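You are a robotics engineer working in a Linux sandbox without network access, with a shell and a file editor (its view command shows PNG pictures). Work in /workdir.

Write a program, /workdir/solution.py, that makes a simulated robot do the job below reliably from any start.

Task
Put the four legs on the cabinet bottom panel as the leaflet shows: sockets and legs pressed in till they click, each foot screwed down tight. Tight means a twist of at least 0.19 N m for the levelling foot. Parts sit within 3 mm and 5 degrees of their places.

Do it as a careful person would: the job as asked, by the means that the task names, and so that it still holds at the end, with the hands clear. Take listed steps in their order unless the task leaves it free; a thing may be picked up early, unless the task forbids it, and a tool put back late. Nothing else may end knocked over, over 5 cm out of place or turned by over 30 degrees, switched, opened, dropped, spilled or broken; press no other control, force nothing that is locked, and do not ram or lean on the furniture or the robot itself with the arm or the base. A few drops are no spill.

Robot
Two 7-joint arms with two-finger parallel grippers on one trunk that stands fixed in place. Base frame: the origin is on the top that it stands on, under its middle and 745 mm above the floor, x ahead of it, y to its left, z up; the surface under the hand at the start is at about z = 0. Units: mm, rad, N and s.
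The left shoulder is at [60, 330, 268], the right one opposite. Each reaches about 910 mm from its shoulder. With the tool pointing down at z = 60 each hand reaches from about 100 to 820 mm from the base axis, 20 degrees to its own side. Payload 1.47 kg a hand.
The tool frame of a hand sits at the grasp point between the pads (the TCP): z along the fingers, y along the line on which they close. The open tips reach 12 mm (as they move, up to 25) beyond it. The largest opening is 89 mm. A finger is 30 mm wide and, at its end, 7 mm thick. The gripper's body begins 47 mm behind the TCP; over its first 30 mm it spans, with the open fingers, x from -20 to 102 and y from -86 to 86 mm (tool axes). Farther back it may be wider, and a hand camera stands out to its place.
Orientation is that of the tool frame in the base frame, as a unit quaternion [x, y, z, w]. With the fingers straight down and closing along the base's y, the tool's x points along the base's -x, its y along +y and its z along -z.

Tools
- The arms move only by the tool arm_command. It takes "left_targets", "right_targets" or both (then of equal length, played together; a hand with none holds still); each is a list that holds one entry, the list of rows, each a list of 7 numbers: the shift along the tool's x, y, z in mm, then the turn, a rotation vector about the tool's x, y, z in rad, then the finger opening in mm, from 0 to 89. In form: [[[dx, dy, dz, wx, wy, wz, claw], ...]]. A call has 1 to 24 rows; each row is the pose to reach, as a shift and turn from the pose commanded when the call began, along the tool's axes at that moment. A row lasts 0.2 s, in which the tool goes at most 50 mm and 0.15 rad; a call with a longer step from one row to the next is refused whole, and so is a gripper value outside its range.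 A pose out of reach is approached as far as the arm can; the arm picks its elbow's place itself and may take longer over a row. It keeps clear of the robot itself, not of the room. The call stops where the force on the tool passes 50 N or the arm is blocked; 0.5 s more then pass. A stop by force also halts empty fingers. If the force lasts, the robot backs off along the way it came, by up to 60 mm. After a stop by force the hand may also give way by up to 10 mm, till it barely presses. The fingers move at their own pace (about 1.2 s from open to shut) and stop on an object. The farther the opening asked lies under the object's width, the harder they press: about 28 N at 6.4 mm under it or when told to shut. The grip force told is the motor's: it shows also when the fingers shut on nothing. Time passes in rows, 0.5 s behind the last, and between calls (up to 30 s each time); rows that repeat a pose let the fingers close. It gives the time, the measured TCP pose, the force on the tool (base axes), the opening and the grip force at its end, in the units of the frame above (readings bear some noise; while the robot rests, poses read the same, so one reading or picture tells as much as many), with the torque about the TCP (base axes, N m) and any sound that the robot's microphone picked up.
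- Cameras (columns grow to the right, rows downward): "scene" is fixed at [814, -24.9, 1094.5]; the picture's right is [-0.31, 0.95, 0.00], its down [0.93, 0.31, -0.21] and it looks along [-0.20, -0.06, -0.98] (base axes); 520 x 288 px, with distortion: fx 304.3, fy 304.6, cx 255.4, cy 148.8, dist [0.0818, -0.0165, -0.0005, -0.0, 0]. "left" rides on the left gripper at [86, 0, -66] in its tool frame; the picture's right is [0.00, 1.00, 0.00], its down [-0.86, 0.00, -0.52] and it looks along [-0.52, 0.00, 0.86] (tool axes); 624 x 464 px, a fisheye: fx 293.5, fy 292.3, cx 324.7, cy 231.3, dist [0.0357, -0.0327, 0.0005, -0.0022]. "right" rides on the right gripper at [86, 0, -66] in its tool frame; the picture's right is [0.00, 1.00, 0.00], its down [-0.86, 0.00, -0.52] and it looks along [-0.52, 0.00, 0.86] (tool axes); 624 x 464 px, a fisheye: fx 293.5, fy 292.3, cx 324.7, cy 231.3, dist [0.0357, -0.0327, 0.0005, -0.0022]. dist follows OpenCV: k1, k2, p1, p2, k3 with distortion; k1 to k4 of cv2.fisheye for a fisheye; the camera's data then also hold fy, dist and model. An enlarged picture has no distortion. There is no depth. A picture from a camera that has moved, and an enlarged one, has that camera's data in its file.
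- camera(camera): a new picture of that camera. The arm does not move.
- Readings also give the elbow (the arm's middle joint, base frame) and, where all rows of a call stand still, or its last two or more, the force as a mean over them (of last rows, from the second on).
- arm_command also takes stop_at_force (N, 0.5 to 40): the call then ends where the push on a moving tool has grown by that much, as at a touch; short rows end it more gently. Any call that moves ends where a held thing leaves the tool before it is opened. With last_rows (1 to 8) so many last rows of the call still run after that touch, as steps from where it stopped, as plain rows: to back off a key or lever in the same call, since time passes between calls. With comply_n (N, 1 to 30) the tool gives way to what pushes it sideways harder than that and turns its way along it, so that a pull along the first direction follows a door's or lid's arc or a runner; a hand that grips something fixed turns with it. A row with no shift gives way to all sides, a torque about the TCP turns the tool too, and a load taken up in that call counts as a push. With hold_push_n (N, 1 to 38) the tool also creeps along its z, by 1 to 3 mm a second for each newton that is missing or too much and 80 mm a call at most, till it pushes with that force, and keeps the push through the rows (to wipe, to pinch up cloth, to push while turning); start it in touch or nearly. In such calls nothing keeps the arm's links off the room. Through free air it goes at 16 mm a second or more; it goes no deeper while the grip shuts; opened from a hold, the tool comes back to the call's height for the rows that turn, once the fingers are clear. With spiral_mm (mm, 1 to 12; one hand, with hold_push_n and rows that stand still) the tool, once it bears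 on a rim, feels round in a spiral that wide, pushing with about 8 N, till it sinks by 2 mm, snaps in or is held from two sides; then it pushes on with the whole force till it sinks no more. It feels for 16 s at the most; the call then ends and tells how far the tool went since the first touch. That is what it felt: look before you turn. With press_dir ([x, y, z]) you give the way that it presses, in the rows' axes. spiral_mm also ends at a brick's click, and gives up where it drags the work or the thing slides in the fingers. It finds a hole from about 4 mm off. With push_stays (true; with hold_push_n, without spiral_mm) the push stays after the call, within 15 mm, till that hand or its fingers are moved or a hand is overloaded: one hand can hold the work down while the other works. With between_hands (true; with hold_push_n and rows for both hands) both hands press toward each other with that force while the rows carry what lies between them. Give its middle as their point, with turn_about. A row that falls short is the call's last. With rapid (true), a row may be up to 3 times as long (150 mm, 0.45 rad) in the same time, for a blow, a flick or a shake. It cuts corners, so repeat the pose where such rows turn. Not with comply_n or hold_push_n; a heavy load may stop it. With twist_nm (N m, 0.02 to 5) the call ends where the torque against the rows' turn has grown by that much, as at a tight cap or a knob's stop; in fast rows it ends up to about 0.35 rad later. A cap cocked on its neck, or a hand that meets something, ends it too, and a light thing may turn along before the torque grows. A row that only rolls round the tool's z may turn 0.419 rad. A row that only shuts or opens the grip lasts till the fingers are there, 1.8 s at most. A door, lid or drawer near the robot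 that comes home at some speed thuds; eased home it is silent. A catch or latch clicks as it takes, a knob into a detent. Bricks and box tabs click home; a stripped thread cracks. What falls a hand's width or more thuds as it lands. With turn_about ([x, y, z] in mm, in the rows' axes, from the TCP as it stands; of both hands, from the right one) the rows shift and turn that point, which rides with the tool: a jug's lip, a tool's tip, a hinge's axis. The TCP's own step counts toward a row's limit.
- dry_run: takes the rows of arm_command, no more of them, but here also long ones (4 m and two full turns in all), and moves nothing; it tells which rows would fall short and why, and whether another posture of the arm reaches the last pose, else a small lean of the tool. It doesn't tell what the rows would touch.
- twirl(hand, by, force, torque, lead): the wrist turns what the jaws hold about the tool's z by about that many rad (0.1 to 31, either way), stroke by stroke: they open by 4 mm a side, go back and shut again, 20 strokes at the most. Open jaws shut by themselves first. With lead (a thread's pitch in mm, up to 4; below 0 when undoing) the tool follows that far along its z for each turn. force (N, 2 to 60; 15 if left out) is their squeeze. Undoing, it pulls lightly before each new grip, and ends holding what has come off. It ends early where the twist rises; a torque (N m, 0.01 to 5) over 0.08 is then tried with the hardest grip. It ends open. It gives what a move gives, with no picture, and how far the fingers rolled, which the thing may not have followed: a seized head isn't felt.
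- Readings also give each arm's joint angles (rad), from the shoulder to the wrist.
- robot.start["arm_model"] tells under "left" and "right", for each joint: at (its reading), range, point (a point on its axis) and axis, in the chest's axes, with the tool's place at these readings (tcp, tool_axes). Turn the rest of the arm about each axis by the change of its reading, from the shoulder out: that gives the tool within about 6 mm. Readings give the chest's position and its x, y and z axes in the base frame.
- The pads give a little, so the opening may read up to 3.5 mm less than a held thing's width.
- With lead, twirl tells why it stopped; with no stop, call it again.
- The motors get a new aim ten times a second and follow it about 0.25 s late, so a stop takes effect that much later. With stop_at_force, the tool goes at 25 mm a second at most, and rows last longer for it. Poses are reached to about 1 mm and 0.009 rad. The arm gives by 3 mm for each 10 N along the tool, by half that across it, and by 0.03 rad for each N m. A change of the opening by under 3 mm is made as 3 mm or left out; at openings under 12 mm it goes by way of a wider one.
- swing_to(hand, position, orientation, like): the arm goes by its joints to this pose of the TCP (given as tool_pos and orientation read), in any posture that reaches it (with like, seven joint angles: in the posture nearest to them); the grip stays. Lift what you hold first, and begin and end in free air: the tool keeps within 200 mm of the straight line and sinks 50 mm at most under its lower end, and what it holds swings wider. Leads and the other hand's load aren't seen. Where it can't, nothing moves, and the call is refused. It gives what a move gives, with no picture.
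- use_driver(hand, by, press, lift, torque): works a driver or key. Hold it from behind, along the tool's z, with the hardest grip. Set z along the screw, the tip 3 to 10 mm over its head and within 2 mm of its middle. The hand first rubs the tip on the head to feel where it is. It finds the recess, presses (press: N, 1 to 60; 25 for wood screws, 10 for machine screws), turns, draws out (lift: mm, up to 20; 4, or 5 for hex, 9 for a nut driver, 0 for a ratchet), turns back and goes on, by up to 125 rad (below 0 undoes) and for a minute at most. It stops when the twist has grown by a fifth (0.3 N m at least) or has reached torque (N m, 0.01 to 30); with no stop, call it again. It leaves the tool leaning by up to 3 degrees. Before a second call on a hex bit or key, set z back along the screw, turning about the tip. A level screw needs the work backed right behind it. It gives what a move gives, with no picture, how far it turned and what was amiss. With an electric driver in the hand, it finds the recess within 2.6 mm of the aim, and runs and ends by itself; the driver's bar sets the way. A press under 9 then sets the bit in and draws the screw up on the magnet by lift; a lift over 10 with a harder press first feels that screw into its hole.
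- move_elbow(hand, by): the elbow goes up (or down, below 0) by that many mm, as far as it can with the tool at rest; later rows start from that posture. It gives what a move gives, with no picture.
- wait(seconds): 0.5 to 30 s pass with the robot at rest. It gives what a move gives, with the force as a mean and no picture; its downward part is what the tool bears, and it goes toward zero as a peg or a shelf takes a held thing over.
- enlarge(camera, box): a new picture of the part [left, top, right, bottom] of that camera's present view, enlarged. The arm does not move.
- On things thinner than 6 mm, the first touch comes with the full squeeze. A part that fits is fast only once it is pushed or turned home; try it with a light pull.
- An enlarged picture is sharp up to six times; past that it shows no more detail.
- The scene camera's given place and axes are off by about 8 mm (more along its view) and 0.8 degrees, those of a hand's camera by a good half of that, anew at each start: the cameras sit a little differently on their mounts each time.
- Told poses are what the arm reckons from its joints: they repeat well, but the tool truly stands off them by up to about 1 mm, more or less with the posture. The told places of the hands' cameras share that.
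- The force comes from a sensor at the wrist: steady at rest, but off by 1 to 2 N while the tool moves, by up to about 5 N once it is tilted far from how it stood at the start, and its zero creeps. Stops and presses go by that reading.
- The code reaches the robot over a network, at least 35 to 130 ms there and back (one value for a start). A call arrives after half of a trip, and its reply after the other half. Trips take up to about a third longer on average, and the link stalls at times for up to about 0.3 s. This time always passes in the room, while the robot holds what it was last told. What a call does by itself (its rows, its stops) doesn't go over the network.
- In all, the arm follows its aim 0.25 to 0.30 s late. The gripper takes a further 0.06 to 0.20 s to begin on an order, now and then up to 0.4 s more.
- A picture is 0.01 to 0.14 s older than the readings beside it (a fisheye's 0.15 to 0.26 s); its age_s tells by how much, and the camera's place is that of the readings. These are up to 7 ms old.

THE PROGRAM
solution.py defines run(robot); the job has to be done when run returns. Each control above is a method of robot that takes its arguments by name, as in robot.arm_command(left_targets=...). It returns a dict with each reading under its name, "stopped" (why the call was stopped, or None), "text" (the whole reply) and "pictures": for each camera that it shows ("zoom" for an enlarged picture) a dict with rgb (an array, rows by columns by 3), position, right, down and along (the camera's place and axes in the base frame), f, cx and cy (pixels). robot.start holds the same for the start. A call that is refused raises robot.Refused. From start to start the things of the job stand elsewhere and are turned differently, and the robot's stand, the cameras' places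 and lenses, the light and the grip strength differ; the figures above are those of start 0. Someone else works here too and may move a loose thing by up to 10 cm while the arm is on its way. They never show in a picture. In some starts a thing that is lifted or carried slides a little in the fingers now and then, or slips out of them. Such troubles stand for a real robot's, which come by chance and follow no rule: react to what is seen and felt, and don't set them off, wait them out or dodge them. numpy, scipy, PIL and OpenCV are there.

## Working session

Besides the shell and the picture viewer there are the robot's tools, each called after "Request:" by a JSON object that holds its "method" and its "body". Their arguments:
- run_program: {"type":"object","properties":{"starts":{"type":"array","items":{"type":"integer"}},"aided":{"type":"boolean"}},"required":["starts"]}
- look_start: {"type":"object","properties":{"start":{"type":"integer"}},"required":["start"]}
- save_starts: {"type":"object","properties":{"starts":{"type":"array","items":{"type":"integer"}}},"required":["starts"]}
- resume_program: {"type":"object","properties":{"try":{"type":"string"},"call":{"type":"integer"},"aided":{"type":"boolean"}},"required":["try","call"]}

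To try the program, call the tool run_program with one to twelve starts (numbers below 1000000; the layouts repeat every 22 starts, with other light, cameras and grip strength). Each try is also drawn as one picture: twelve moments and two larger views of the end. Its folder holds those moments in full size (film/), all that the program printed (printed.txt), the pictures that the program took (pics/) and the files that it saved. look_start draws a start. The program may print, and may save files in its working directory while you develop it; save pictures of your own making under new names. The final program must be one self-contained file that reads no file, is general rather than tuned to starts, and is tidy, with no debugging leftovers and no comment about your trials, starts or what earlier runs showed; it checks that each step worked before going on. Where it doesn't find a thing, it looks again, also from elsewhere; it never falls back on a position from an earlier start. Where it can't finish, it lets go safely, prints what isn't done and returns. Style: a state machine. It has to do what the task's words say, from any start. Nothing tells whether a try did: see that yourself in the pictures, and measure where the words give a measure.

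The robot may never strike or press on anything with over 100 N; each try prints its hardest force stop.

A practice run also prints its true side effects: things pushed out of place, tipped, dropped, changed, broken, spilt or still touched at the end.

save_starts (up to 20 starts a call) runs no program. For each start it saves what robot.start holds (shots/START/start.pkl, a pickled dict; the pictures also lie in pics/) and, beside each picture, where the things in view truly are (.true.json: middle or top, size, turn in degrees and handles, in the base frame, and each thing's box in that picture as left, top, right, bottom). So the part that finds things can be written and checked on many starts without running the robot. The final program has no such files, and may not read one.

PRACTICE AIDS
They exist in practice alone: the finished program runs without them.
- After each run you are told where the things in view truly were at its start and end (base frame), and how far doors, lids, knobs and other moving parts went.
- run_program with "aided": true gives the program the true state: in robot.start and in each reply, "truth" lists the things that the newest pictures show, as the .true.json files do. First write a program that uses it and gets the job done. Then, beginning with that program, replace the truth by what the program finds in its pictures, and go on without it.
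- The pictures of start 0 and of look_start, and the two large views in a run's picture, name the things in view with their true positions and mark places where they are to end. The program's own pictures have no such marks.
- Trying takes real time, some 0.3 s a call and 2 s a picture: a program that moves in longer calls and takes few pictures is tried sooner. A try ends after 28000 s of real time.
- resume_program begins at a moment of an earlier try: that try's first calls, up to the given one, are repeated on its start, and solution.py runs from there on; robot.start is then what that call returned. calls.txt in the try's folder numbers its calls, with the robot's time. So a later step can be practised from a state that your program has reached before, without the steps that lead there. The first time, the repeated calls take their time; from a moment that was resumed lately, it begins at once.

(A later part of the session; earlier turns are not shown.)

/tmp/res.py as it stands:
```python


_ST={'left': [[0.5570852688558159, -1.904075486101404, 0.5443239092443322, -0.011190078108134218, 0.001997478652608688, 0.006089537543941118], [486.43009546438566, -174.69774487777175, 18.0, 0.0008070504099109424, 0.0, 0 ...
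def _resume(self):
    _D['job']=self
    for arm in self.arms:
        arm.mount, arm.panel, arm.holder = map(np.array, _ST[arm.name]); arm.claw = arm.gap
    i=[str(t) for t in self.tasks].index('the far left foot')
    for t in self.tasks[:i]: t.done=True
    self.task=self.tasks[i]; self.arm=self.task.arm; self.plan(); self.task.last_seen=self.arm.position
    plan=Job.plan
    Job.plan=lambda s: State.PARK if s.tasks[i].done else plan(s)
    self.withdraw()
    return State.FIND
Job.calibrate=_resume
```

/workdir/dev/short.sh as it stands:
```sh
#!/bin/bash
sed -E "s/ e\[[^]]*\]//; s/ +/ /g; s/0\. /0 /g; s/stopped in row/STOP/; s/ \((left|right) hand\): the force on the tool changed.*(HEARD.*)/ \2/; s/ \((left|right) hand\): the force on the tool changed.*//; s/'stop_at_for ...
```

View /workdir/runs/077_start305/film.png

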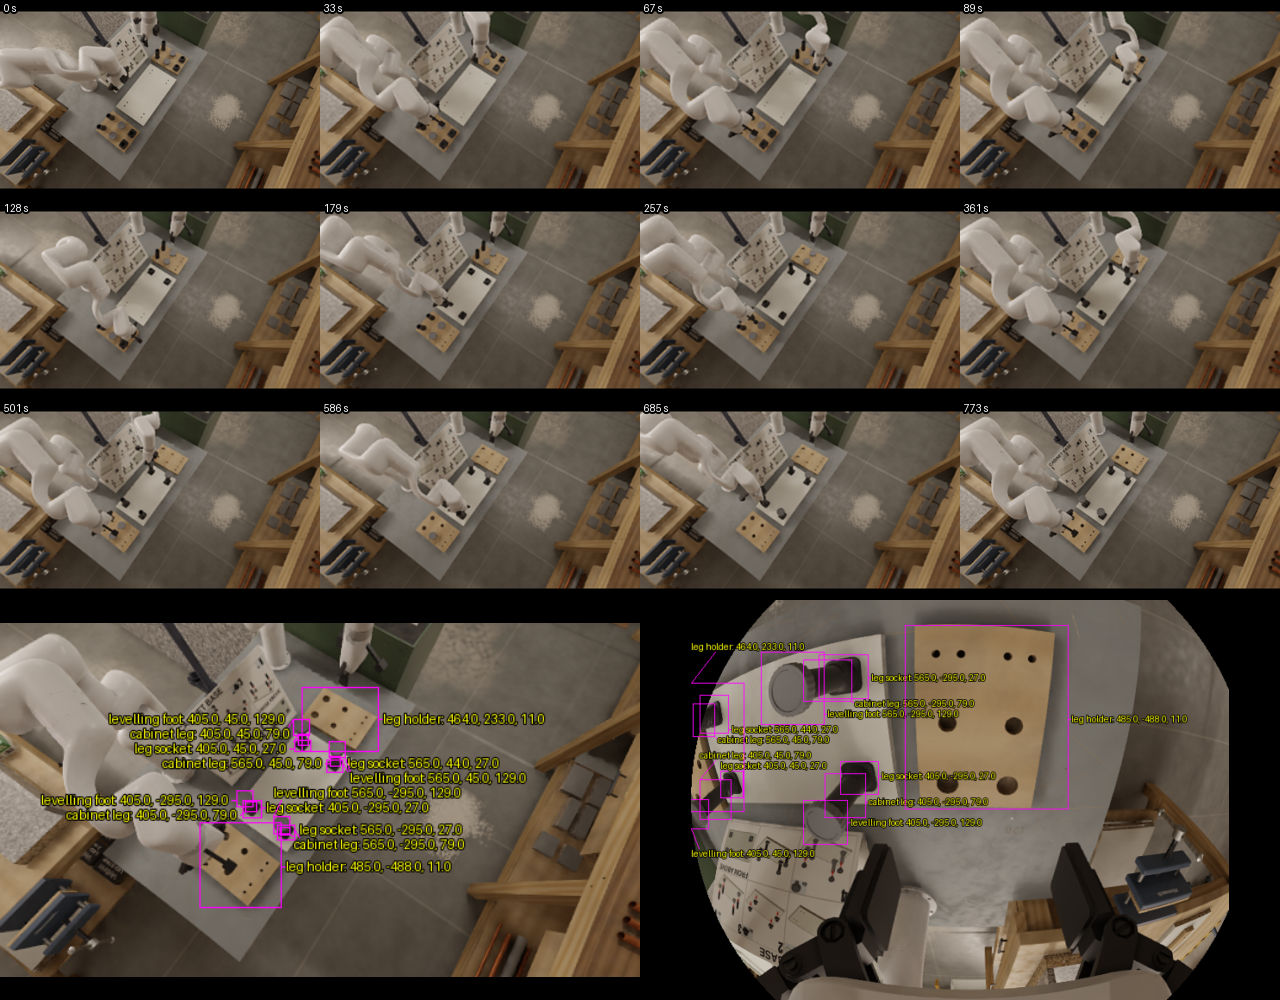

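```bash
cd /workdir; sed -n 480,950p solution.py
```

```text
                score += np.tensordot(rows[:, 11], window[direction % DIRECTIONS, v, u], 1)[move[:, 1], move[:, 0]]
            guesses.append((score.max(), pose + np.r_[shifts[score.argmax()], 0, 0, 0]))
    chosen = []
    for _, pose in sorted(guesses, key=lambda guess: -guess[0]):
        if len(chosen) < 14 + 2 * len(spots) and sum(apart(pose, other) < 30 for other in chosen) < 10:
            chosen.append(pose)
    return chosen


def fit_loose(views, shape, guesses):
    """The matches, best first, to which rough poses of a fallen part lead."""
    matches = [fit(views, shape, pose, range(6), (4, 3, 2, 1.5)) for pose in guesses]
    return sorted((match for match in matches if LEAFLET_X < middle_of(shape, match.pose)[X] < BRINK_X),
                  key=lambda match: -match.evidence)


# ---------------------------------------------------------------- moving

MOST_ROWS = 22
FINGER_REACH = 24.0   # of half open fingers beyond the TCP
PALM, WRIST = 47.0, 247.0   # behind the TCP
HOVER_Z = 255.0       # at which the hand can turn any way with a part in it
REACH = 620.0         # of the wrist from the shoulder, with the elbow still well over the leaflet
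SHOULDER_X, SHOULDER_Y = 60.0, 330.0
UPPER_ARM_ROLL = {"left": 0.0, "right": -0.7}   # of the third joint


class Setback(Exception):
    """A step didn't go as it should."""


def facing(yaw=0.0):
    """The tool's axes with the fingers down and the camera on the side away from the robot."""
    return turn(UP, np.pi + yaw) @ TOOL_DOWN


def yaw_of(axes):
    return float(np.arctan2(axes[X, Y], -axes[Y, Y]))


class Arm:
    """One arm with its gripper and camera. It keeps its own idea of where the boards lie."""

    def __init__(self, robot, name):
        self.robot, self.name = robot, name
        self.side = 1 if name == "left" else -1
        self.shoulder = np.array([SHOULDER_X, self.side * SHOULDER_Y])
        self.mount = np.zeros(6)
        self.panel = self.holder = None
        self.jaw_middle = 0.0   # along the tool's y, as the camera sees it
        self.claw = 89.0
        self.last_sound = None
        self.pressed = False
        self.note(robot.start)

    def note(self, reply):
        self.position = np.array(reply[f"{self.name}_tool_pos"], float)
        self.axes = Rotation.from_quat(reply[f"{self.name}_orientation"]).as_matrix()
        self.force = np.array(reply[f"{self.name}_force"], float)
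        self.twist = reply[f"{self.name}_wrist_torque"][Z]
        self.gap = reply[f"{self.name}_finger_gap"]
        self.joints = np.array(reply[f"{self.name}_joint angles"], float)
        self.wrist = -self.side * self.joints[6]
        for sound in re.findall("snap|pop", str(reply.get("heard"))):
            self.last_sound = sound

    @property
    def holding(self):
        return self.claw == 0 and self.gap > 20

    @property
    def clicked(self):
        return self.last_sound == "snap"

    @property
    def popped(self):
        return self.last_sound == "pop"

    def look(self):
        return View(self.robot.camera(camera=self.name)["pictures"][self.name], self.mount, self.gap)

    def play(self, steps, **options):
        """Runs rows of shifts and turns, and tells whether a touch that was asked for ended them."""
        rows = [[*map(float, step), float(self.claw)] for step in steps]
        try:
            reply = self.robot.arm_command(**{f"{self.name}_targets": [rows]}, **options)
        except self.robot.Refused as refusal:
            raise Setback(refusal) from refusal
        self.note(reply)
        stopped = reply["stopped"]
        if stopped and not re.search("as was asked|it sank", stopped):
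            raise Setback(stopped)
        return bool(stopped)

    def stand(self, rows=2, **options):
        return self.play(np.zeros((rows, 6)), **options)

    def set_claw(self, opening):
        self.claw = opening
        self.stand()

    def push(self, force, rows=7, **options):
        self.pressed = not self.stand(rows, hold_push_n=force, **options)

    def turn_to(self, axes):
        return Rotation.from_matrix(self.axes.T @ axes).as_rotvec()

    def move(self, position, axes=None, step=40.0, rest=1, **options):
        shift = self.axes.T @ (position - self.position)
        twist = np.zeros(3) if axes is None else self.turn_to(axes)
        twist[np.abs(twist) < 0.0055] = 0.0
        count = int(np.clip(np.ceil(max(np.linalg.norm(shift) / step, np.linalg.norm(twist) / 0.12)), 1, MOST_ROWS))
        shares = np.minimum(np.arange(1, count + rest + 1) / count, 1.0)
        return self.play(np.outer(shares, np.r_[shift, twist]), **options)

    def nudge(self, shift):
        """Makes a small shift along the tool's axes by a detour, as the arm ignores steps under 1 mm."""
        aim = np.r_[shift, 0.0, 0.0, 0.0]
        detour = aim + [0.0, -np.copysign(3.0, shift[Y]), 0.0, 0.0, 0.0, 0.0]
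        self.play([detour, detour, aim, aim])

    def go(self, position, axes=None, within=3.0, step=40.0):
        """Moves in a straight line and corrects till the tool is there."""
        position = np.array(position[:3], float)
        axes = self.axes if axes is None else axes
        for _ in range(5):
            miss = np.abs(position - self.position)
            turned = np.abs(self.turn_to(axes)).max() < 0.006 + 0.005 * within
            if turned and miss[:2].max() <= within and miss[Z] <= within + 0.5:
                return
            if turned and miss.max() < 1.5:
                self.nudge(self.axes.T @ (position - self.position))
            else:
                self.move(position, axes, step)
        if np.linalg.norm(position - self.position) > within + 2:
            raise Setback(f"the {self.name} hand doesn't reach {position.round()}")

    def at_height(self, z):
        return np.array([self.position[X], self.position[Y], z])

    def rise(self, z, step=40.0):
        """Goes straight up. A hard push leaves the commanded pose deep down, so one long row follows it."""
        if self.pressed:
            self.pressed = False
            self.move(self.position + 45 * UP, step=48, rest=0)
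        if self.position[Z] < z - 3:
            self.move(self.at_height(z), step=step, rest=0)

    def settle(self):
        """Takes the working posture. Rolled less, the right shoulder's housing brushes the leaflet;
        rolled much more, an arm can't press smoothly at the panel's near corners."""
        roll = UPPER_ARM_ROLL[self.name]
        if abs(self.joints[2] - roll) < 0.15:
            return
        heading = float(np.arctan2(*(self.position[:2] - self.shoulder)[::-1]))
        try:
            self.note(self.robot.swing_to(hand=self.name, position=self.position.tolist(),
                                          orientation=Rotation.from_matrix(self.axes).as_quat().tolist(),
                                          like=[heading - roll, -0.15, roll, 2.0, 0.0, 1.3, heading]))
        except self.robot.Refused as refusal:
            print(f"The {self.name} arm keeps its posture: {refusal}")

    def travel(self, spot, z, axes, over):
        """Goes to height z above a spot, and crosses over at no less than the height over."""
        if apart(self.position, spot) > 15:
            self.rise(over)
            self.go([spot[X], spot[Y], max(z, over)], axes, within=12.0)
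        self.go([spot[X], spot[Y], z], axes)

    def lower(self, z, force, step=4.0):
        """Goes straight down to z, and tells whether it touched something on the way."""
        return self.move(self.at_height(z), step=step, rest=0, stop_at_force=force)

    def roll(self, angle, step=0.4, **options):
        count = int(np.ceil(abs(angle) / step))
        self.play(np.outer(np.arange(1, count + 1) / count, [0, 0, 0, 0, 0, angle]), **options)

    def wind(self, wrist):
        """Rolls the tool about its own axis till the wrist joint stands at this angle."""
        if abs(wrist - self.wrist) > 0.05:
            self.roll(wrist - self.wrist)

    def wrist_for(self, yaw):
        """The angle of the wrist joint, within its limits, that gives the upright tool this yaw."""
        wanted = self.axes.T @ facing(yaw)[:, X]
        return wrap(self.wrist + np.arctan2(wanted[Y], wanted[X]))

    def face(self, yaw=0.0):
        self.wind(self.wrist_for(yaw))

    def straighten(self):
        """Goes up out of the way, and sets the tool upright and facing ahead."""
        self.rise(HOVER_Z, step=25)
        self.go(self.position, facing(yaw_of(self.axes)), within=12.0)
        self.face()

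    def within_reach(self, spot):
        """The place nearest to a spot over which the hand can stand high."""
        return self.shoulder + (spot[:2] - self.shoulder) * min(1.0, REACH / apart(spot, self.shoulder))

    def can_reach(self, position, axes):
        """Whether the arm can turn the upright tool to these axes, and then bring it to the position."""
        wrist = position - WRIST * axes[:, Z]
        if apart(wrist, self.shoulder) + max(0.0, 290 - wrist[Z]) / 2 > REACH + 10:
            return False
        roll, twist = self.wrist_for(yaw_of(axes)) - self.wrist, self.turn_to(axes)
        shifts = np.outer([0, 0, 0, 1], self.axes.T @ (position - self.position))
        rows = np.c_[shifts, [UP * roll / 2, UP * roll, twist, twist], np.full(4, self.claw)]
        return "every row is in reach" in self.robot.dry_run(**{f"{self.name}_targets": [rows.tolist()]})["text"]

    def hover_over(self, spot):
        self.straighten()
        self.go([*self.within_reach(spot), HOVER_Z], within=12.0)

    def first_way(self, spot, ways):
        """Goes high over a spot, and tells the first of the ways (position, axes) that it can reach, or None."""
        self.hover_over(spot)
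        return next((way for way in ways if self.can_reach(*way)), None)

    def lean_in(self, position, axes):
        """Turns the tool high over a position, and comes straight down to it."""
        self.face(yaw_of(axes))
        self.go([*position[:2], HOVER_Z], axes, within=8.0)
        self.go(position, axes, within=1.0, step=25)


# ---------------------------------------------------------------- holding

@dataclass(frozen=True, eq=False)
class Kind:
    name: str
    shape: Shape
    length: float
    width: float        # between the fingers
    slot_x: float       # where its two slots lie along a holder
    stored_top: float   # the height of its top in a holder
    fitted_top: float   # and on the panel
    grip_rise: float    # of the TCP over its top
    seat: Shape         # what takes it
    seat_top: float
    aim_z: float        # of the TCP, so that the camera sees the seat past it
    loose: Shape
    rests: tuple        # the tilts at which it can be let go
    opening: float      # of the fingers round a fallen one
    grips: tuple        # for a fallen one: the height along it, and the least height that the fingers may reach
    free: tuple = (X, Y)   # what a picture tells of its pose


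SOCKETS = Kind("socket", SOCKET, length=39.0, width=42.8, slot_x=95.0, stored_top=50.0, fitted_top=46.0,
               grip_rise=3.0, seat=HOLE_PAIR, seat_top=PANEL_TOP, aim_z=130.0, loose=LOOSE_SOCKET,
               rests=(0.0, 0.45, 1.8), opening=72.0, grips=((-10, -22), (-4, -22), (-25, -np.inf)), free=(X, Y, YAW))
LEGS = Kind("leg", LEG, length=105.0, width=34.7, slot_x=-95.0, stored_top=111.0, fitted_top=131.0,
            grip_rise=-11.0, seat=SOCKET, seat_top=46.0, aim_z=240.0, loose=LOOSE_LEG,
            rests=(0.0, 1.57), opening=55.0, grips=((-40, -81), (-20, -81), (-55, -np.inf), (-66, -np.inf)))
FEET = Kind("foot", FOOT, length=42.5, width=55.3, slot_x=0.0, stored_top=48.5, fitted_top=150.25,
            grip_rise=0.5, seat=LEG, seat_top=131.0, aim_z=215.0, loose=LOOSE_FOOT,
            rests=(0.0, 1.07, 1.45), opening=71.0, grips=((-7, -np.inf), (-11, -np.inf)))


@dataclass
class Hold:
    """Where a part's top lies in the tool's frame, its axes there, and how far off the camera sees it."""
    offset: np.ndarray
    axes: np.ndarray
    bias: np.ndarray
    askew: bool = False   # the part has to be gripped anew before it can be fitted

    @classmethod
    def of(cls, arm, pose, seen, askew=False):
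        return cls(arm.axes.T @ (pose[:3] - arm.position), arm.axes.T @ axes_of(pose),
                   arm.axes.T @ (seen[:3] - pose[:3]), askew)

    def pose(self, arm):
        return pose_of(arm.position + arm.axes @ self.offset, arm.axes @ self.axes)

    def follow(self, arm, view, kind):
        """Takes the hold anew from a picture, and tells whether the part has slid in the fingers."""
        if not arm.holding:
            raise Setback("it has slipped out of the fingers")
        before = self.pose(arm) + np.r_[arm.axes @ self.bias, 0, 0, 0]
        match = refit_held(view, kind.shape, before, kind.free)
        if match.share < 0.5:
            return False
        self.offset = arm.axes.T @ (match.pose[:3] - arm.position) - self.bias
        self.axes = arm.axes.T @ axes_of(match.pose)
        self.askew = tilt_of(-self.axes[:, Z]) > 0.1
        return apart(match.pose, before) > 0.7 or np.abs(match.pose - before)[YAW:].max() > 0.02

    def tool_for(self, pose):
        axes = axes_of(pose) @ self.axes.T
        return pose[:3] - axes @ self.offset, axes


def block(*spans):
    """Points that fill a box."""
    lines = [np.linspace(low, high, int(abs(high - low) / 16) + 2) for low, high in spans]
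    return np.stack(np.meshgrid(*lines), -1).reshape(-1, 3)


def hand_points(opening):
    """Points that fill the fingers, the gripper's body, the camera and the wrist, in the tool's frame."""
    half = opening / 2
    finger = np.vstack([block((-15, 15), (half, half + 9), (0, FINGER_REACH)),
                        block((-15, 15), (half, half + 18), (-20, 0)),
                        block((-18, 18), (half, half + 40), (-PALM, -20))])
    return np.vstack([finger, finger * [1, -1, 1], block((-22, 22), (-86, 86), (-77, -PALM)),
                      block((22, 102), (-30, 30), (-120, -PALM)), block((-45, 45), (-45, 45), (-200, -77)),
                      block((-70, 70), (-70, 70), (-300, -200))])


LEAFLET_SLOPE = 2.75   # it leans back toward the robot


class Terrain:
    """How high the things (shape, pose) stand at each place. The room beyond them is out of bounds."""

    def __init__(self, things):
        ground, ys = table_grid(0.0), [pose[Y] for shape, pose in things if shape is HOLDER]
        self.heights = np.clip((LEAFLET_X - ground[..., X]) * LEAFLET_SLOPE, 0.0, 300.0)
        self.heights[(ground[..., Y] < min(ys) - 150) | (ground[..., Y] > max(ys) + 150)] = 1000.0
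        self.heights[ground[..., X] > BRINK_X + 110] = 1000.0
        for shape, pose in things:
            away = np.abs((ground - pose[:3]) @ axes_of(pose))[..., :2]
            tiers = [(np.linalg.norm(away, axis=-1) - radius, high) for radius, _, high in shape.bodies]
            for beyond, high in tiers or [((away - np.abs(shape.points).max(0)[:2]).max(-1), 0.0)]:
                self.heights = np.maximum(self.heights, (pose[Z] + high) * (beyond < 3))

    def clears(self, points):
        cells = (points[:, :2] - [TABLE_X[0], TABLE_Y[0]]) / MAP_STEP
        return (points[:, Z] > ndimage.map_coordinates(self.heights, cells.T, order=0, mode="nearest") + 1).all()


MOST_LEAN = 1.05
APPROACH = 45.0   # along the fingers, to and from a part
YAWS, BENDS = np.radians(np.arange(-180, 180, 15)), np.radians(np.arange(-170, 180, 10))


def best_first(ways):
    return [(position, axes) for _, position, axes in sorted(ways, key=lambda way: way[0])]


def grips_along(kind, along):
    """Where fingers that point this way can grip a part, in its own frame, and how far short of a full grip."""
    for (height, floor), short in product(kind.grips, (0, 5, 10, 15, 20)):
        tcp = height * UP - short * along
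        lowest = tcp[Z] + min(FINGER_REACH * along[Z], -PALM * along[Z]) - 15 * abs(along[X])
        if lowest > floor and ((kind.loose.points - tcp) @ along).min() > 3 - PALM:
            yield tcp, short


def ways_to_pick(kind, pose, terrain):
    """The tool's poses, best first, in which it can take a fallen part and then turn it upright."""
    hand, ways = hand_points(kind.opening), []
    for bend in BENDS:
        bent = facing() @ turn(ASIDE, bend)
        grips = []
        for tcp, short in grips_along(kind, bent[:, Z]):
            stands = abs(bend) < MOST_LEAN and (tcp[Z] + hand @ bent[Z]).min() > 3 - kind.length
            grips.append((bend ** 2 + 0.02 * short + 2 * (not stands), tcp))
        for spin in YAWS:
            spun = axes_of(pose) @ turn(UP, spin)
            axes = spun @ bent
            lean = tilt_of(-axes[:, Z])
            for cost, tcp in sorted(grips, key=lambda grip: grip[0]) if lean < MOST_LEAN else ():
                position = pose[:3] + spun @ tcp
                if all(terrain.clears(position + (hand - back * UP) @ axes.T) for back in (0, APPROACH)):
                    ways.append((cost + lean ** 2 + 0.03 * abs(yaw_of(axes)), position, axes))
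                    break
    return best_first(ways)


def ways_to_set_down(kind, hold, spot, side, terrain):
    """The tool's poses, best first, in which a held part stands at a spot, or else lies with its top to one side."""
    bend = np.arctan2(hold.axes[X, Z], -hold.axes[Z, Z])
    hand, part, ways = hand_points(kind.opening), hold.offset + kind.loose.points @ hold.axes.T, []
    for rest, off, yaw in product(kind.rests, (0.0, 0.06, 0.12, 0.3, 0.5), YAWS):
        lean = bend - np.copysign(rest + off, bend)
        if abs(lean) > MOST_LEAN or (rest == 0 and off > 0.15):
            continue
        axes = facing(yaw) @ turn(ASIDE, lean)
        points, top = part @ axes.T, axes @ hold.axes[:, Z]
        position = np.r_[spot[:2] - points[:, :2].mean(0), PANEL_TOP - points[:, Z].min()]
        if terrain.clears(position + 3 * UP + hand @ axes.T):
            ways.append((5 * (rest + off) - side * top[Y] + 0.01 * abs(yaw), position, axes))
    return best_first(ways)


# ---------------------------------------------------------------- the job

OPEN = 76.0
LOOKOUT_Z, CLEAR_Z = 300.0, 200.0
HOLDER_Y = 350.0                   # from the panel's middle
BOTH_REACH = 110.0                 # in y, either way
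THREAD, THREAD_PITCH = 9.0, 3.0
TIGHT = 0.25                       # N m
SWEEP = 2.35                       # of the wrist joint either way
MOST_VISITS = 12                   # to one state for one part


@dataclass(eq=False)
class Task:
    kind: Kind
    arm: Arm
    end: int   # of the panel: 1 is the far one, -1 the near one
    placed: bool = False   # it has entered its seat
    fast: bool = False     # it clicked, or it is tight
    done: bool = False
    last_seen: np.ndarray = None
    knob_down: float = None   # the height of the TCP with the finger tips on a foot that is screwed home

    def __str__(self):
        return f"the {'far' if self.end > 0 else 'near'} {self.arm.name} {self.kind.name}"

    def spot(self, z):
        return spot_on(self.arm.panel, self.end * CORNER_X, self.arm.side * CORNER_Y, z)

    def slot(self):
        return spot_on(self.arm.holder, self.kind.slot_x, -self.end * self.arm.side * SLOT_Y, self.kind.stored_top)

    def whereabouts(self):
        return self.spot(self.kind.fitted_top) if self.done else self.slot()


class State(Enum):
    CALIBRATE = auto()
    PLAN = auto()
    FIND = auto()
    GRIP = auto()
    AIM = auto()
    ALIGN = auto()
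    PRESS_SOCKET = auto()
    PRESS_LEG = auto()
    SET_FOOT = auto()
    SCREW = auto()
    TIGHTEN = auto()
    VERIFY = auto()
    RECOVER = auto()
    SEARCH = auto()
    INSPECT = auto()
    PICK_UP = auto()
    SET_DOWN = auto()
    GIVE_UP = auto()
    PARK = auto()
    END = auto()


FITTING = {SOCKETS: State.PRESS_SOCKET, LEGS: State.PRESS_LEG, FEET: State.SET_FOOT}
AFTER_SETBACK = {State.CALIBRATE: State.CALIBRATE, State.GIVE_UP: State.PARK, State.PARK: State.END}


class Job:
    """The state machine. Each state is the method of that name, and returns the next state."""

    def __init__(self, robot):
        self.arms = [Arm(robot, name) for name in ("left", "right")]
        self.tasks = [Task(kind, arm, end) for kind in (SOCKETS, LEGS, FEET) for arm in self.arms for end in (1, -1)]
        self.task = self.tasks[0]
        self.arm = self.task.arm   # the one at work
        self.part = self.seat = self.hold = None
        self.strips, self.leads = [], []   # where to look for a lost part

    @property
    def kind(self):
        return self.task.kind

    def run(self):
        state, visits = State.CALIBRATE, Counter()
        while state is not State.END:
            visits[self.task, state] += 1
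            if visits[self.task, state] > MOST_VISITS:
                state = State.GIVE_UP
```

```bash
cd /workdir; sed -n 950,1384p solution.py
```

```text
                state = State.GIVE_UP
            try:
                state = getattr(self, state.name.lower())()
            except Setback as setback:
                print(f"At {self.task}: {setback}")
                state = AFTER_SETBACK.get(state, State.RECOVER)

    # -------- finding the boards

    def seek(self, arm, shape, half, top, ys):
        for y in ys:
            arm.travel(arm.within_reach(np.array([485.0, y])), LOOKOUT_Z, facing(), LOOKOUT_Z)
            for match in find_boards(arm.look(), shape, half, top):
                if match.share > 0.68 and abs(match.pose[Y] - y) < 200:
                    return match.pose
        raise Setback("a board isn't to be seen")

    def seek_panel(self, arm):
        y = -75.0 if arm.panel is None else arm.panel[Y]
        arm.panel = self.seek(arm, PANEL, PANEL_HALF, PANEL_TOP, y + arm.side * np.array([60.0, 150.0, -40.0]))

    def seek_holder(self, arm):
        ys = arm.panel[Y] + arm.side * (HOLDER_Y + np.array([0.0, -80.0, 40.0]))
        arm.holder = self.seek(arm, HOLDER, HOLDER_HALF, HOLDER_TOP, ys)

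    def stand_by(self, arm):
        y = -75.0 if arm.panel is None else arm.panel[Y]
        arm.travel([485.0, y + arm.side * HOLDER_Y], LOOKOUT_Z, facing(), LOOKOUT_Z)
        arm.settle()

    def hand_over(self, arm):
        if arm is not self.arm:
            self.stand_by(self.arm)
            self.arm = arm

    def calibrate(self):
        for arm in self.arms:
            arm.face()
            self.stand_by(arm)
        for arm in (arm for arm in self.arms if arm.holder is None):
            self.seek_panel(arm)
            views = []
            for z in (200.0, 130.0):
                arm.travel(spot_on(arm.panel, 0.0, arm.side * (300 - z), z), z, facing(), CLEAR_Z)
                views.append(arm.look())
            arm.travel(spot_on(arm.panel, 0.0, arm.side * CORNER_Y, 0.0), 260.0, facing(), 260.0)
            for wrist in SWEEP * np.array([-1, -1 / 3, 1 / 3, 1]):
                arm.wind(wrist)
                arm.stand()
                views.append(arm.look())
            arm.face()
            result = calibrate(views, arm.panel)
            if result is None:
                raise Setback("the pictures of the panel don't agree")
            arm.mount, arm.panel = result
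            self.seek_holder(arm)
        return State.PLAN

    def plan(self):
        waiting = [task for task in self.tasks if not task.done]
        if not waiting:
            return State.PARK
        self.task = waiting[0]
        self.seat, self.task.last_seen = self.task.spot(self.kind.seat_top), self.task.slot()
        return State.FIND

    # -------- fetching a part

    def look_down_on(self, guess, span=7, **options):
        self.hand_over(self.task.arm)
        self.arm.travel(guess, guess[Z] + 75, facing(guess[YAW]), CLEAR_Z)
        return locate(self.arm.look(), self.kind.shape, guess, span, **{"free": self.kind.free, **options})

    def find(self):
        self.hand_over(self.task.arm)
        self.stand_by(self.arm)
        self.arm.claw = OPEN
        match = self.look_down_on(self.task.slot())
        if match.share < 0.55:
            self.seek_holder(self.arm)
            match = self.look_down_on(self.task.slot())
        if match.share < 0.55:
            return self.begin_search()
        self.part = match.pose
        return State.GRIP

    def grip(self):
        arm, kind, part = self.arm, self.kind, self.part
        arm.claw = OPEN
        arm.go(part[:3] + (FINGER_REACH + 10) * UP, facing(part[YAW]), within=1.0)
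        if arm.lower(part[Z] + kind.grip_rise, 6):
            raise Setback("the fingers met something")
        arm.go(part[:3] + kind.grip_rise * UP, within=0.7)
        match = locate(arm.look(), kind.shape, part, 5, (*kind.free, Z))
        if match.share < 0.45 or apart(match.pose, part) > 4:
            raise Setback("it has gone")
        arm.set_claw(0.0)
        if abs(arm.gap - kind.width) > 3:
            raise Setback("the grip failed")
        self.hold = Hold.of(arm, part, match.pose)
        if self.task.placed:
            return FITTING[kind]
        arm.rise(arm.position[Z] + 30, step=10)
        return State.AIM

    def aim(self):
        arm, kind = self.arm, self.kind
        guess = self.task.spot(kind.seat_top)
        arm.travel(guess, kind.aim_z, facing(guess[YAW]), max(kind.aim_z, 170.0))
        view = arm.look()
        self.hold.follow(arm, view, kind)
        if self.hold.askew:
            return State.SET_DOWN
        match = locate(view, kind.seat, guess, 7, kind.free)
        if match.share < (0.7 if kind is SOCKETS else 0.45):
            self.seek_panel(arm)
            return State.AIM
        self.seat = match.pose
        arm.panel[:2] += (match.pose - guess)[:2]
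        return State.ALIGN

    def align(self):
        arm, kind = self.arm, self.kind
        arm.go(*self.hold.tool_for(self.seat + np.r_[(kind.length + 7) * UP, 0, 0, 0]), within=0.5)
        view = arm.look()
        if kind is not SOCKETS and not self.over_socket(view):
            return State.AIM
        slid = self.hold.follow(arm, view, kind)
        return State.SET_DOWN if self.hold.askew else State.ALIGN if slid else FITTING[kind]

    def over_socket(self, view):
        """Whether the socket under a held leg or foot still stands where it stood."""
        socket = pose_at(*self.seat[:2], SOCKETS.fitted_top, self.arm.panel[YAW])
        match = locate(view, FLANGE_FRONT, socket, 3)
        return match.share > 0.8 and apart(match.pose, socket) < 4

    # -------- fitting it

    def over_home(self):
        """How far the held part's top stands above where it is to end."""
        return self.hold.pose(self.arm)[Z] - self.kind.fitted_top

    def let_go(self):
        self.arm.set_claw(self.kind.width + 20)
        self.hold = None

    def enter(self, rim):
        """Lowers the held part into its seat, and feels round for it if it stays on the rim."""
        arm = self.arm
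        if self.task.placed:
            return
        arm.last_sound = None
        if not arm.lower(arm.position[Z] - self.over_home() - 2, 4, step=2):
            raise Setback("nothing takes it")
        try:
            if self.over_home() > rim:
                arm.push(8, rows=5, comply_n=1.5)
            if self.over_home() > rim:
                arm.push(22, spiral_mm=3)
        finally:
            self.task.placed = self.over_home() <= rim or arm.clicked
        if not self.task.placed:
            raise Setback("it doesn't go in")

    def press_socket(self):
        self.enter(rim=9.0)
        for force in (16, 28, 37):
            if not self.arm.clicked:
                self.arm.push(force, comply_n=1.5)
        self.task.fast = self.arm.clicked
        self.let_go()
        return State.VERIFY

    def press_leg(self):
        self.enter(rim=10.0)
        if not self.arm.clicked:
            self.arm.push(23, rows=10)
        if not self.arm.clicked:
            self.arm.push(32, comply_n=1.5)
        self.task.fast = self.arm.clicked
        self.let_go()
        return State.VERIFY

    def set_foot(self):
        """Lets the foot go with its stud in the leg, short of the thread, where the grip could lever the leg out."""
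        arm = self.arm
        arm.stand()
        in_air = arm.force
        for _ in range(6):
            arm.lower(arm.position[Z] - self.over_home() + THREAD + 4, 2.5, step=1.5)
            if self.over_home() < THREAD + 10:
                break
            arm.stand()
            toward_hole = (arm.force - in_air) * [1, 1, 0]
            arm.move(arm.position + 4 * UP + toward_hole / max(np.linalg.norm(toward_hole), 0.8))
        else:
            raise Setback("its stud doesn't go in")
        view = arm.look()
        if not self.over_socket(view):
            raise Setback("nothing takes it")
        arm.jaw_middle = view.in_tool(fit([view], FOOT, self.hold.pose(arm), (X, Y, Z)).pose[:3])[Y]
        self.part = self.seat[:2] - self.hold.offset[Y] * arm.axes[:2, Y]
        self.let_go()
        return State.SCREW

    def touch_knob(self, highest, lowest):
        """Sets the finger tips on the knob from above, and tells the force that was read in free air."""
        arm = self.arm
        arm.go([*self.part[:2], highest + 4.5], within=0.8)
        in_air = arm.force[Z]
        if not arm.lower(lowest - 3, 1.5, step=1):
            raise Setback("the knob isn't there")
        return in_air

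    def screw(self):
        """Runs the foot down with the finger tips on its top: a grip from the sides could lever the leg out."""
        arm, task = self.arm, self.task
        task.placed = True
        lowest = task.knob_down or self.kind.fitted_top + THREAD + FINGER_REACH
        highest = lowest + 10
        arm.rise(highest + 6)
        arm.claw = 38.0
        for _ in range(12):
            arm.wind(-SWEEP)
            in_air = self.touch_knob(highest, lowest)
            task.knob_down = task.knob_down or min(arm.position[Z], lowest + 2) - THREAD
            needed = (arm.position[Z] - task.knob_down) / THREAD_PITCH * 2 * np.pi / 0.75 + 0.3
            arm.roll(np.clip(needed, 0.8, 2 * SWEEP), hold_push_n=max(2.6 + in_air, 1.0))
            highest = lowest = arm.position[Z]
            arm.rise(highest + 7, step=4)
            if needed < 2 * SWEEP:
                return State.TIGHTEN
        raise Setback("it doesn't go down")

    def straddle_knob(self):
        """Brings the open fingers down beside the knob, both equally far from it."""
        arm = self.arm
        knob = pose_at(*self.seat[:2], self.kind.fitted_top)
        arm.claw = 68.0
        arm.face(self.seat[YAW])
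        arm.go([*self.part[:2], knob[Z] + FINGER_REACH + 6], facing(self.seat[YAW]), within=1.0)
        if arm.lower(knob[Z] - 1, 3):
            raise Setback("the fingers met something")
        arm.stand()
        for _ in range(10):
            view = arm.look()
            match = locate(view, FOOT, knob, 3, (X, Y, Z))
            if match.share < 0.5:
                raise Setback("the knob isn't there")
            miss = arm.axes.T @ (match.pose[:3] - arm.position)
            miss[Y:] = view.in_tool(match.pose[:3])[Y] - arm.jaw_middle, 0.0
            if abs(miss[Y]) < 0.2 and abs(miss[X]) < 1.5:
                return
            arm.nudge(miss * [0.6, 0.8, 0.0])

    def tighten(self):
        arm = self.arm
        self.straddle_knob()
        slack = arm.twist
        for opening in (60.0, 57.0, 0.0):
            arm.set_claw(opening)
        for _ in range(16):
            if arm.popped or arm.twist - slack > TIGHT:
                break
            arm.roll(0.05)
        self.task.fast = arm.twist - slack > TIGHT
        slipped = arm.popped
        self.let_go()
        arm.rise(self.kind.fitted_top + FINGER_REACH + 8, step=25)
        if slipped and arm.clicked:
            return State.TIGHTEN
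        return State.VERIFY if self.task.fast or arm.popped else State.SCREW

    def verify(self):
        arm, kind, task = self.arm, self.kind, self.task
        arm.rise(kind.fitted_top + 60, step=25)
        arm.face(self.seat[YAW])
        if kind is FEET and arm.popped:
            print(f"At {task}: its leg has come out of the socket's catch")
            return State.GIVE_UP
        home = pose_at(*self.seat[:2], kind.fitted_top, self.seat[YAW])
        options = {"free": (*kind.free, Z), "rises": (0.0, 4.0, 8.0)}
        match = self.look_down_on(home, 4, **options)
        if match.share < 0.5 or apart(match.pose, home) > 3:
            self.seek_panel(arm)
            self.seat, home = task.spot(kind.seat_top), task.spot(kind.fitted_top)
            match = self.look_down_on(home, **options)
        if match.share < 0.5 and task.fast:
            raise Setback("it isn't to be seen in its place")
        if match.share < 0.5:
            task.placed, task.last_seen = False, home
            return self.begin_search()
        if task.fast and not arm.popped and np.linalg.norm(match.pose[:3] - home[:3]) < 6:
            task.done = True
            return State.PLAN
        self.part = match.pose
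        return State.SCREW if kind is FEET else State.GRIP

    # -------- when things go wrong

    def recover(self):
        arm, task = self.arm, self.task
        arm.stand()
        if self.hold and arm.holding and not task.placed:
            arm.rise(self.kind.aim_z, step=20)
            return State.SET_DOWN if self.hold.askew else State.AIM
        if self.hold:
            self.hold, task.last_seen = None, arm.position
        at_seat = task.placed or arm is task.arm and apart(arm.position, self.seat) < 20
        self.withdraw()
        return State.VERIFY if at_seat else State.FIND

    def withdraw(self):
        """Opens the fingers just clear of what is between them, and takes the hand up and away."""
        arm = self.arm
        arm.set_claw(min(max(arm.claw, arm.gap + 16), 89.0))
        if tilt_of(-arm.axes[:, Z]) > 0.2:
            arm.move(arm.position - APPROACH * arm.axes[:, Z], step=15)
        arm.straighten()
        arm.set_claw(OPEN)

    def spare_spot(self):
        """The free middle of the panel, or as near to it as both hands get."""
        panel = self.task.arm.panel
        return pose_at(panel[X], np.clip(panel[Y], -BOTH_REACH, BOTH_REACH), PANEL_TOP)

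    def known_things(self):
        return ([(PANEL, self.arm.panel)] + [(HOLDER, arm.holder) for arm in self.arms]
                + [(task.kind.loose, task.whereabouts()) for task in self.tasks if task is not self.task])

    def over_boards(self, y):
        """The y nearest to this one at which the hand keeps off what may stand beside the table."""
        return np.clip(y, self.arms[1].holder[Y] - 30, self.arms[0].holder[Y] + 30)

    def begin_search(self, leads=()):
        ys = self.task.last_seen[Y] + self.task.arm.side * np.array([0.0, -180.0, 180.0, -360.0, 360.0, -540.0])
        self.strips, self.leads = [y for y in ys if abs(y - self.over_boards(y)) < 120], list(leads)
        return self.next_look()

    def next_look(self):
        return State.INSPECT if self.leads else State.SEARCH if self.strips else State.GIVE_UP

    def look_round(self, spot, z, tiles, span, guesses=()):
        """Looks at a spot from three sides with the hand that is nearer, and tells how the lost part might lie."""
        own, shape = self.task.arm, self.kind.loose
        beyond = own.side * (spot[Y] - self.spare_spot()[Y]) < -40
        self.hand_over(next(arm for arm in self.arms if (arm is not own) == beyond))
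        arm, views = self.arm, []
        arm.claw = OPEN
        for dx, dy in ((-60, 0), (40, 80), (40, -80)):
            place = np.array([np.clip(spot[X], 470.0, 570.0) + dx, self.over_boards(spot[Y] + dy)])
            arm.travel(arm.within_reach(place), z, facing(), z)
            views.append(arm.look())
            for thing in self.known_things():
                views[-1].blank(*thing)
        spins = 6 if YAW in self.kind.free else 1
        return fit_loose(views, shape, [*guesses, *guess_loose(views, shape, spins, tiles, span)])

    def search(self):
        """Looks over the next strip of the table for the lost part."""
        y = self.strips.pop(0)
        tiles = [np.array([x, y + dy]) for x in np.linspace(LEAFLET_X + 45, BRINK_X - 45, 4) for dy in (-48.0, 48.0)]
        for match in self.look_round([520.0, y], LOOKOUT_Z, tiles, 50):
            if match.evidence > 30 and len(self.leads) < 2 and all(apart(match.pose, at) > 40 for at in self.leads):
                self.leads.append(match.pose)
        return self.next_look()

    def inspect(self):
        """Looks closely where the lost part may lie."""
        lead = self.leads.pop(0)
        middle = middle_of(self.kind.loose, lead)
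        matches = self.look_round(middle, 240.0, [middle], 35, [lead])
        if not matches or matches[0].evidence < 70:
            return self.next_look()
        part = self.part = self.task.last_seen = matches[0].pose
        if tilt_of(axes_of(part)[:, Z]) < 0.12 and apart(part, self.spare_spot()) < 30:
            yaw = wrap(part[YAW], np.pi) if YAW in self.kind.free else 0.0
            match = self.look_down_on(pose_at(*part[:2], PANEL_TOP + self.kind.length, yaw))
            if match.share > 0.55:
                self.part = match.pose
                return State.GRIP
        return State.PICK_UP

    def pick_up(self):
        """Takes a fallen part as it lies."""
        arm = self.arm
        arm.claw = self.kind.opening
        way = arm.first_way(self.part, ways_to_pick(self.kind, self.part, Terrain(self.known_things())))
        if way is None:
            print(f"At {self.task}: the hand can't get at where it lies")
            return self.next_look()
        position, axes = way
        arm.lean_in(position - APPROACH * axes[:, Z], axes)
        arm.move(position, step=3, stop_at_force=5)
        if np.linalg.norm(arm.position - position) > 8:
            raise Setback("the fingers met something")
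        arm.set_claw(0.0)
        if not arm.holding:
            raise Setback("the grip failed")
        self.hold = Hold.of(arm, self.part, self.part, askew=True)
        arm.rise(arm.position[Z] + 30, step=10)
        return State.SET_DOWN

    def set_down(self):
        """Stands the held part on the panel to be gripped anew, or lays it there if it can't be turned so far."""
        arm, spot = self.arm, self.spare_spot()
        ways = ways_to_set_down(self.kind, self.hold, spot, self.task.arm.side, Terrain(self.known_things()))
        way = arm.first_way(spot, ways)
        if way is None or not arm.holding:
            raise Setback("it can't be set down")
        position, axes = way
        arm.lean_in(position + 16 * UP, axes)
        arm.lower(position[Z] - 8, 3, step=1.2)
        self.task.last_seen, self.hold = self.hold.pose(arm), None
        self.withdraw()
        return self.begin_search([self.task.last_seen])

    # -------- the end

    def give_up(self):
        print("Not done:", ", ".join(str(task) for task in self.tasks if not task.done))
        if self.hold and self.arm.holding and not self.task.placed:
            self.arm.hover_over(self.spare_spot())
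            self.arm.lower(PANEL_TOP + FINGER_REACH, 3)
        self.withdraw()
        return State.PARK

    def park(self):
        for arm in self.arms:
            self.stand_by(arm)
        return State.END


def run(robot):
    Job(robot).run()
```

```bash
cd /workdir; head -c 1500 runs/077_start305/calls.txt; echo; echo ...; grep -c . runs/077_start305/calls.txt; grep -n -i "pop\|thud\|snap\|click" runs/077_start305/calls.txt | head -40
```

```text
1 2.2 s arm_command
2 4.2 s arm_command
3 6.3 s arm_command
4 7.1 s arm_command
5 9.1 s arm_command
6 11.6 s arm_command
7 11.6 s camera
8 14.4 s arm_command
9 14.5 s camera
10 15.8 s arm_command
11 17.0 s arm_command
12 17.0 s camera
13 18.6 s arm_command
14 20.2 s arm_command
15 21.2 s arm_command
16 21.2 s camera
17 22.6 s arm_command
18 23.6 s arm_command
19 23.6 s camera
20 25.2 s arm_command
21 26.2 s arm_command
22 26.2 s camera
23 27.6 s arm_command
24 28.6 s arm_command
25 28.7 s camera
26 30.9 s arm_command
27 33.4 s arm_command
28 35.3 s arm_command
29 35.3 s camera
30 38.8 s arm_command
31 38.9 s camera
32 41.8 s arm_command
33 41.9 s camera
34 43.1 s arm_command
35 44.2 s arm_command
36 44.3 s camera
37 45.9 s arm_command
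38 47.9 s arm_command
39 48.8 s arm_command
40 48.9 s camera
41 50.3 s arm_command
42 51.3 s arm_command
43 51.3 s camera
44 52.9 s arm_command
45 53.9 s arm_command
46 53.9 s camera
47 55.3 s arm_command
48 56.3 s arm_command
49 56.3 s camera
50 58.1 s arm_command
51 60.3 s arm_command
52 62.1 s arm_command
53 62.2 s camera
54 64.9 s arm_command
55 66.1 s arm_command
56 66.1 s camera
57 67.4 s arm_command
58 69.5 s arm_command
59 69.6 s camera
60 71.4 s arm_command
61 72.8 s arm_command
62 74.1 s arm_command
63 75.7 s arm_command
64 76.8 s arm_command
65 76.8 s camera
66 78.1 s arm_command
67 78.2 s camera
68 80.2 s arm_command
69 81.7 s arm_command
70 83.7 s arm_command
71 85.7 s arm_command
72 87.9 s arm_command
73 88.8 s arm_command
74 89.8 
...
551
```

```bash
cd /workdir; cat dev/build.sh; ls dev; cat dev/lg.sh; cat dev/mkres.py
```

```text
#!/bin/bash
cd /workdir
if [ "$1" = final ]; then cat src/*.py > solution.py; else cat src/*.py dev/dbg.py $1 > solution.py; fi
python3 -c "import ast;ast.parse(open('solution.py').read())" && python3 -m pyflakes solution.py 2>/dev/null | head
ba0.py
base.py
build.sh
cal.pkl
dbg.py
drop.py
drop_s.py
geo.py
js.sh
kin.py
lg.sh
mkres.py
mont.py
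post.py
py.sh
rec.sh
reseat.py
short.sh
st.py
stop_after.py
stud_off.py
t_head.py
tune.py
util.py
vt.py
#!/bin/bash
# lg.sh run from to
awk -v a=$2 -v b=$3 'match($0,/#[0-9]+ /){n=substr($0,RSTART+1,RLENGTH-2)+0} n>=a&&n<=b' /workdir/runs/$1/log.txt | /workdir/dev/short.sh ${4:-200} | head -90
# mkres.py run call task -> /tmp/res.py : resumes the job at FIND of that task, stops when it's done
import sys,pickle,numpy as np
run,call,task=sys.argv[1],int(sys.argv[2]),sys.argv[3]
V=[v for v in pickle.load(open(f'/workdir/runs/{run}/views.pkl','rb')) if v['call']<=call]
st={}
for a in ('left','right'):
    v=[x for x in V if x['arm']==a and x['holder'] is not None][-1]
    st[a]=[v['mount'].tolist(),v['panel'].tolist(),v['holder'].tolist()]
open('/tmp/res.py','w').write(f'''

_ST={st!r}
def _resume(self):
    _D['job']=self
    for arm in self.arms:
        arm.mount, arm.panel, arm.holder = map(np.array, _ST[arm.name]); arm.claw = arm.gap
    i=[str(t) for t in self.tasks].index({task!r})
    for t in self.tasks[:i]: t.done=True
    self.task=self.tasks[i]; self.arm=self.task.arm; self.plan(); self.task.last_seen=self.arm.position
    plan=Job.plan
    Job.plan=lambda s: State.PARK if s.tasks[i].done else plan(s)
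    self.withdraw()
    return State.FIND
Job.calibrate=_resume
''')
```

```bash
cd /workdir; cat dev/dbg.py; cat dev/short.sh; ls runs | tr '\n' ' ' | tail -c 1800; ls runs/061_start200
```

```text
# ================= development logging (not part of the final program)
import pickle as _pickle
np.set_printoptions(precision=2, suppress=True, linewidth=250)
_D = dict(state='', task='', views=[], calls=0, truth={})
_LOG = open('log.txt', 'w')
def _log(*a):
    print(*a, file=_LOG, flush=True)
def _tell(truth):
    out = []
    for t in truth or []:
        if 'centre' in t: out.append((t['name'], t['centre'], t.get('yaw'), t.get('tilt')))
    return out
class _Robot:
    def __init__(s, r): s.r = r; s.start = r.start; s.Refused = r.Refused
    def __getattr__(s, n):
        f = getattr(s.r, n)
        def call(**k):
            r = f(**k); _D['calls'] += 1; _D['reply'] = r
            if n == 'arm_command':
                h = 'left' if 'left_targets' in k else 'right'; rows = k[h + '_targets'][0]
                o = {a: b for a, b in k.items() if 'targets' not in a}
                R = Rotation.from_quat(r[h + '_orientation']).as_matrix()
                _log(f"  #{_D['calls']} {r['time_s']} {h[0]} n{len(rows)} {np.array(rows[-1])} {o or ''} -> {r[h+'_tool_pos']} tilt{np.round(R[:2,2]*1000).astype(int)} F{r[h+'_force']} T{r[h+'_wrist_torque']} g{r[h+'_finger_gap']} j7 {r[h+'_joint angles'][6]:.2f} e[{r[h+'_joint angles'][0]:.2f} {r[h+'_joint angles'][1]:.2f} {r[h+'_joint angles'][2]:.2f}]",
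                     (r['stopped'] or '')[:110], 'HEARD ' + str(r['heard']) if r.get('heard') else '')
            elif n == 'swing_to': _log(f"  #{_D['calls']} swing", np.array(k['like']), '->', r[k['hand']+'_joint angles'], r[k['hand']+'_tool_pos'], r[k['hand']+'_elbow'], r['stopped'])
            elif r.get('heard'): _log('  HEARD', n, r['heard'])
            if r.get('heard') and r['heard'] != 'snap': print('heard', r['heard'], _D['state'], _D['task'], '#', _D['calls'])
            return r
        return call
_look = Arm.look
def _lk(self):
    v = _look(self); r = _D['reply']; p = r['pictures'][self.name]
    import cv2 as _c
    n = len(_D['views'])
    job = _D['job']
    meta = dict(n=n, call=_D['calls'], state=_D['state'], task=_D['task'], arm=self.name, mount=self.mount.copy(), gap=self.gap, position=self.position, axes=self.axes,
                pic={k: p[k] for k in p if k != 'rgb'}, truth=_tell(r.get('truth')), hold=None if job.hold is None else (job.hold.offset.copy(), job.hold.axes.copy()),
                part=job.part, seat=job.seat, panel=None if self.panel is None else self.panel.copy(), holder=self.holder)
    _D['views'].append(meta)
    _pickle.dump(_D['views'], open('views.pkl', 'wb'))
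    near = [t for t in meta['truth'] if np.hypot(t[1][0] - self.position[0], t[1][1] - self.position[1]) < 45]
    _log(f"  #{_D['calls']} look {n} {self.name}", near or '')
    return v
Arm.look = _lk
_locate = locate
_refit = refit_held
def refit_held(view, shape, pose, free):
    m = _refit(view, shape, pose, free)
    d = m.pose - pose
    _log('     held moved', d[:3], np.degrees(d[3:]), 'share %.2f' % m.share)
    if np.abs(d[:3]).max() > 2.2 or np.abs(d[3:]).max() > .025 or m.share < .55: print('held moved', _D['task'], '#', _D['calls'], d[:3], np.degrees(d[3:]), round(m.share, 2))
    return m
def locate(view, shape, pose, span, free=(X, Y), rises=(0.0,)):
    m = _locate(view, shape, pose, span, free, rises)
    if _D['state'] == 'tighten': _log('     off centre', round(view.in_tool(m.pose[:3])[Y] - _D['job'].arm.jaw_middle, 2))
    name = [k for k, v in globals().items() if v is shape]
    _log('     locate', name[:1], m.pose[:3], np.degrees(m.pose[3:]), 'moved', (m.pose - pose)[:3], 'share %.2f' % m.share)
    return m
_fb = find_boards
def find_boards(*a):
    ms = _fb(*a); _log('     boards', [(m.pose[:4], round(m.share, 2)) for m in ms]); return ms
_cal = calibrate
def calibrate(*a):
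    r = _cal(*a); _log('     calibrate', r and (r[0][:3], r[0][3:] * 1000, r[1])); return r
def _wrap_state(name):
    f = getattr(Job, name)
    def g(self):
        _D.update(state=name, task=str(self.task), job=self); _log(name.upper(), self.task)
        try: return f(self)
        except Setback as e:
            _log('SETBACK', e); print('  in', name, '#', _D['calls']); raise
    setattr(Job, name, g)
for _s in State:
    if _s is not State.END: _wrap_state(_s.name.lower())
_run = run
def run(robot):
    _run(_Robot(robot)); print('calls', _D['calls'], 'looks', len(_D['views']))
_fl = fit_loose
def fit_loose(views, shape, guesses):
    ms = _fl(views, shape, guesses); shown = []
    for m in ms:
        mid = middle_of(shape, m.pose)
        if len(shown) < 2 and all(apart(mid, o) > 30 for o in shown):
            shown.append(mid); _log('     loose', mid, 'tilt %.0f yaw %.0f share %.2f ev %.0f' % (np.degrees(tilt_of(axes_of(m.pose)[:, Z])), np.degrees(m.pose[YAW]), m.share, m.evidence))
    job = _D['job']
    near = lambda t: min(apart(t[1], p) for s, p in job.known_things() if s is shape) > 8
    _log('     truly', [t for t in _tell(_D['reply'].get('truth')) if job.kind.name == t[0].split()[-1] and near(t)])
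    return ms
_fw = Arm.first_way
def _first_way(self, spot, ways):
    way = _fw(self, spot, ways)
    if way is None: _log('     way none of', len(ways)); return None
    p, a = way
    _log('     way', [i for i, w in enumerate(ways) if w[0] is p], 'of', len(ways), p, 'yaw %.0f lean %.0f' % (np.degrees(yaw_of(a)), np.degrees(tilt_of(-a[:, Z])) * np.sign(a[Z, X])))
    return way
Arm.first_way = _first_way
#!/bin/bash
sed -E "s/ e\[[^]]*\]//; s/ +/ /g; s/0\. /0 /g; s/stopped in row/STOP/; s/ \((left|right) hand\): the force on the tool changed.*(HEARD.*)/ \2/; s/ \((left|right) hand\): the force on the tool changed.*//; s/'stop_at_force'/saf/; s/'hold_push_n'/push/; s/\('leg socket'[^)]*\), //; s/cabinet //; s/levelling //" | cut -c1-${1:-200}
rt24 032_start25 033_start26 033_start27 033_start28 033_start29 033_start30 033_start31 034_start29 035_start27 036_start27 037_start27 038_start27 039_start27 040_start32 040_start33 040_start34 040_start35 040_start36 040_start37 041_start38 041_start39 041_start40 041_start41 041_start42 041_start43 041_start44 041_start45 042_start38 043_start43 044_start41 045_start39 046_start41 047_start39 048_start41 049_start39 050_start46 050_start47 050_start48 050_start49 050_start50 050_start51 050_start52 050_start53 050_start54 050_start55 051_start56 051_start57 051_start58 051_start59 052_start0 053_start22 053_start23 053_start24 053_start25 054_start22 054_start23 054_start24 054_start25 055_start60 055_start61 055_start62 055_start63 055_start64 055_start65 056_start22 056_start23 056_start24 056_start25 057_start26 057_start27 057_start28 057_start29 057_start30 057_start31 058_start100 058_start101 058_start102 058_start103 058_start104 058_start105 058_start106 058_start107 058_start60 058_start62 059_start102 059_start43 059_start50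 059_start52 060_start100 060_start102 060_start43 060_start50 060_start52 060_start55 061_start200 061_start201 061_start202 061_start203 061_start204 061_start205 061_start206 061_start207 061_start208 061_start209 061_start210 062_start207 062_start210 063_start102 063_start202 063_start206 063_start210 064_start102 064_start202 064_start206 064_start50 065_start207 065_start30 065_start41 065_start56 066_start41 067_start41 068_start41 069_start41 070_start41 071_start41 072_start41 073_start30 074_start207 075_start30 076_start24 076_start33 076_start45 076_start48 076_start52 076_start61 077_start300 077_start301 077_start302 077_start303 077_start304 077_start305 077_start306 077_start307 077_start308 077_start309 077_start310 calls.txt
film
film.png
pics
printed.txt
solution.py
```

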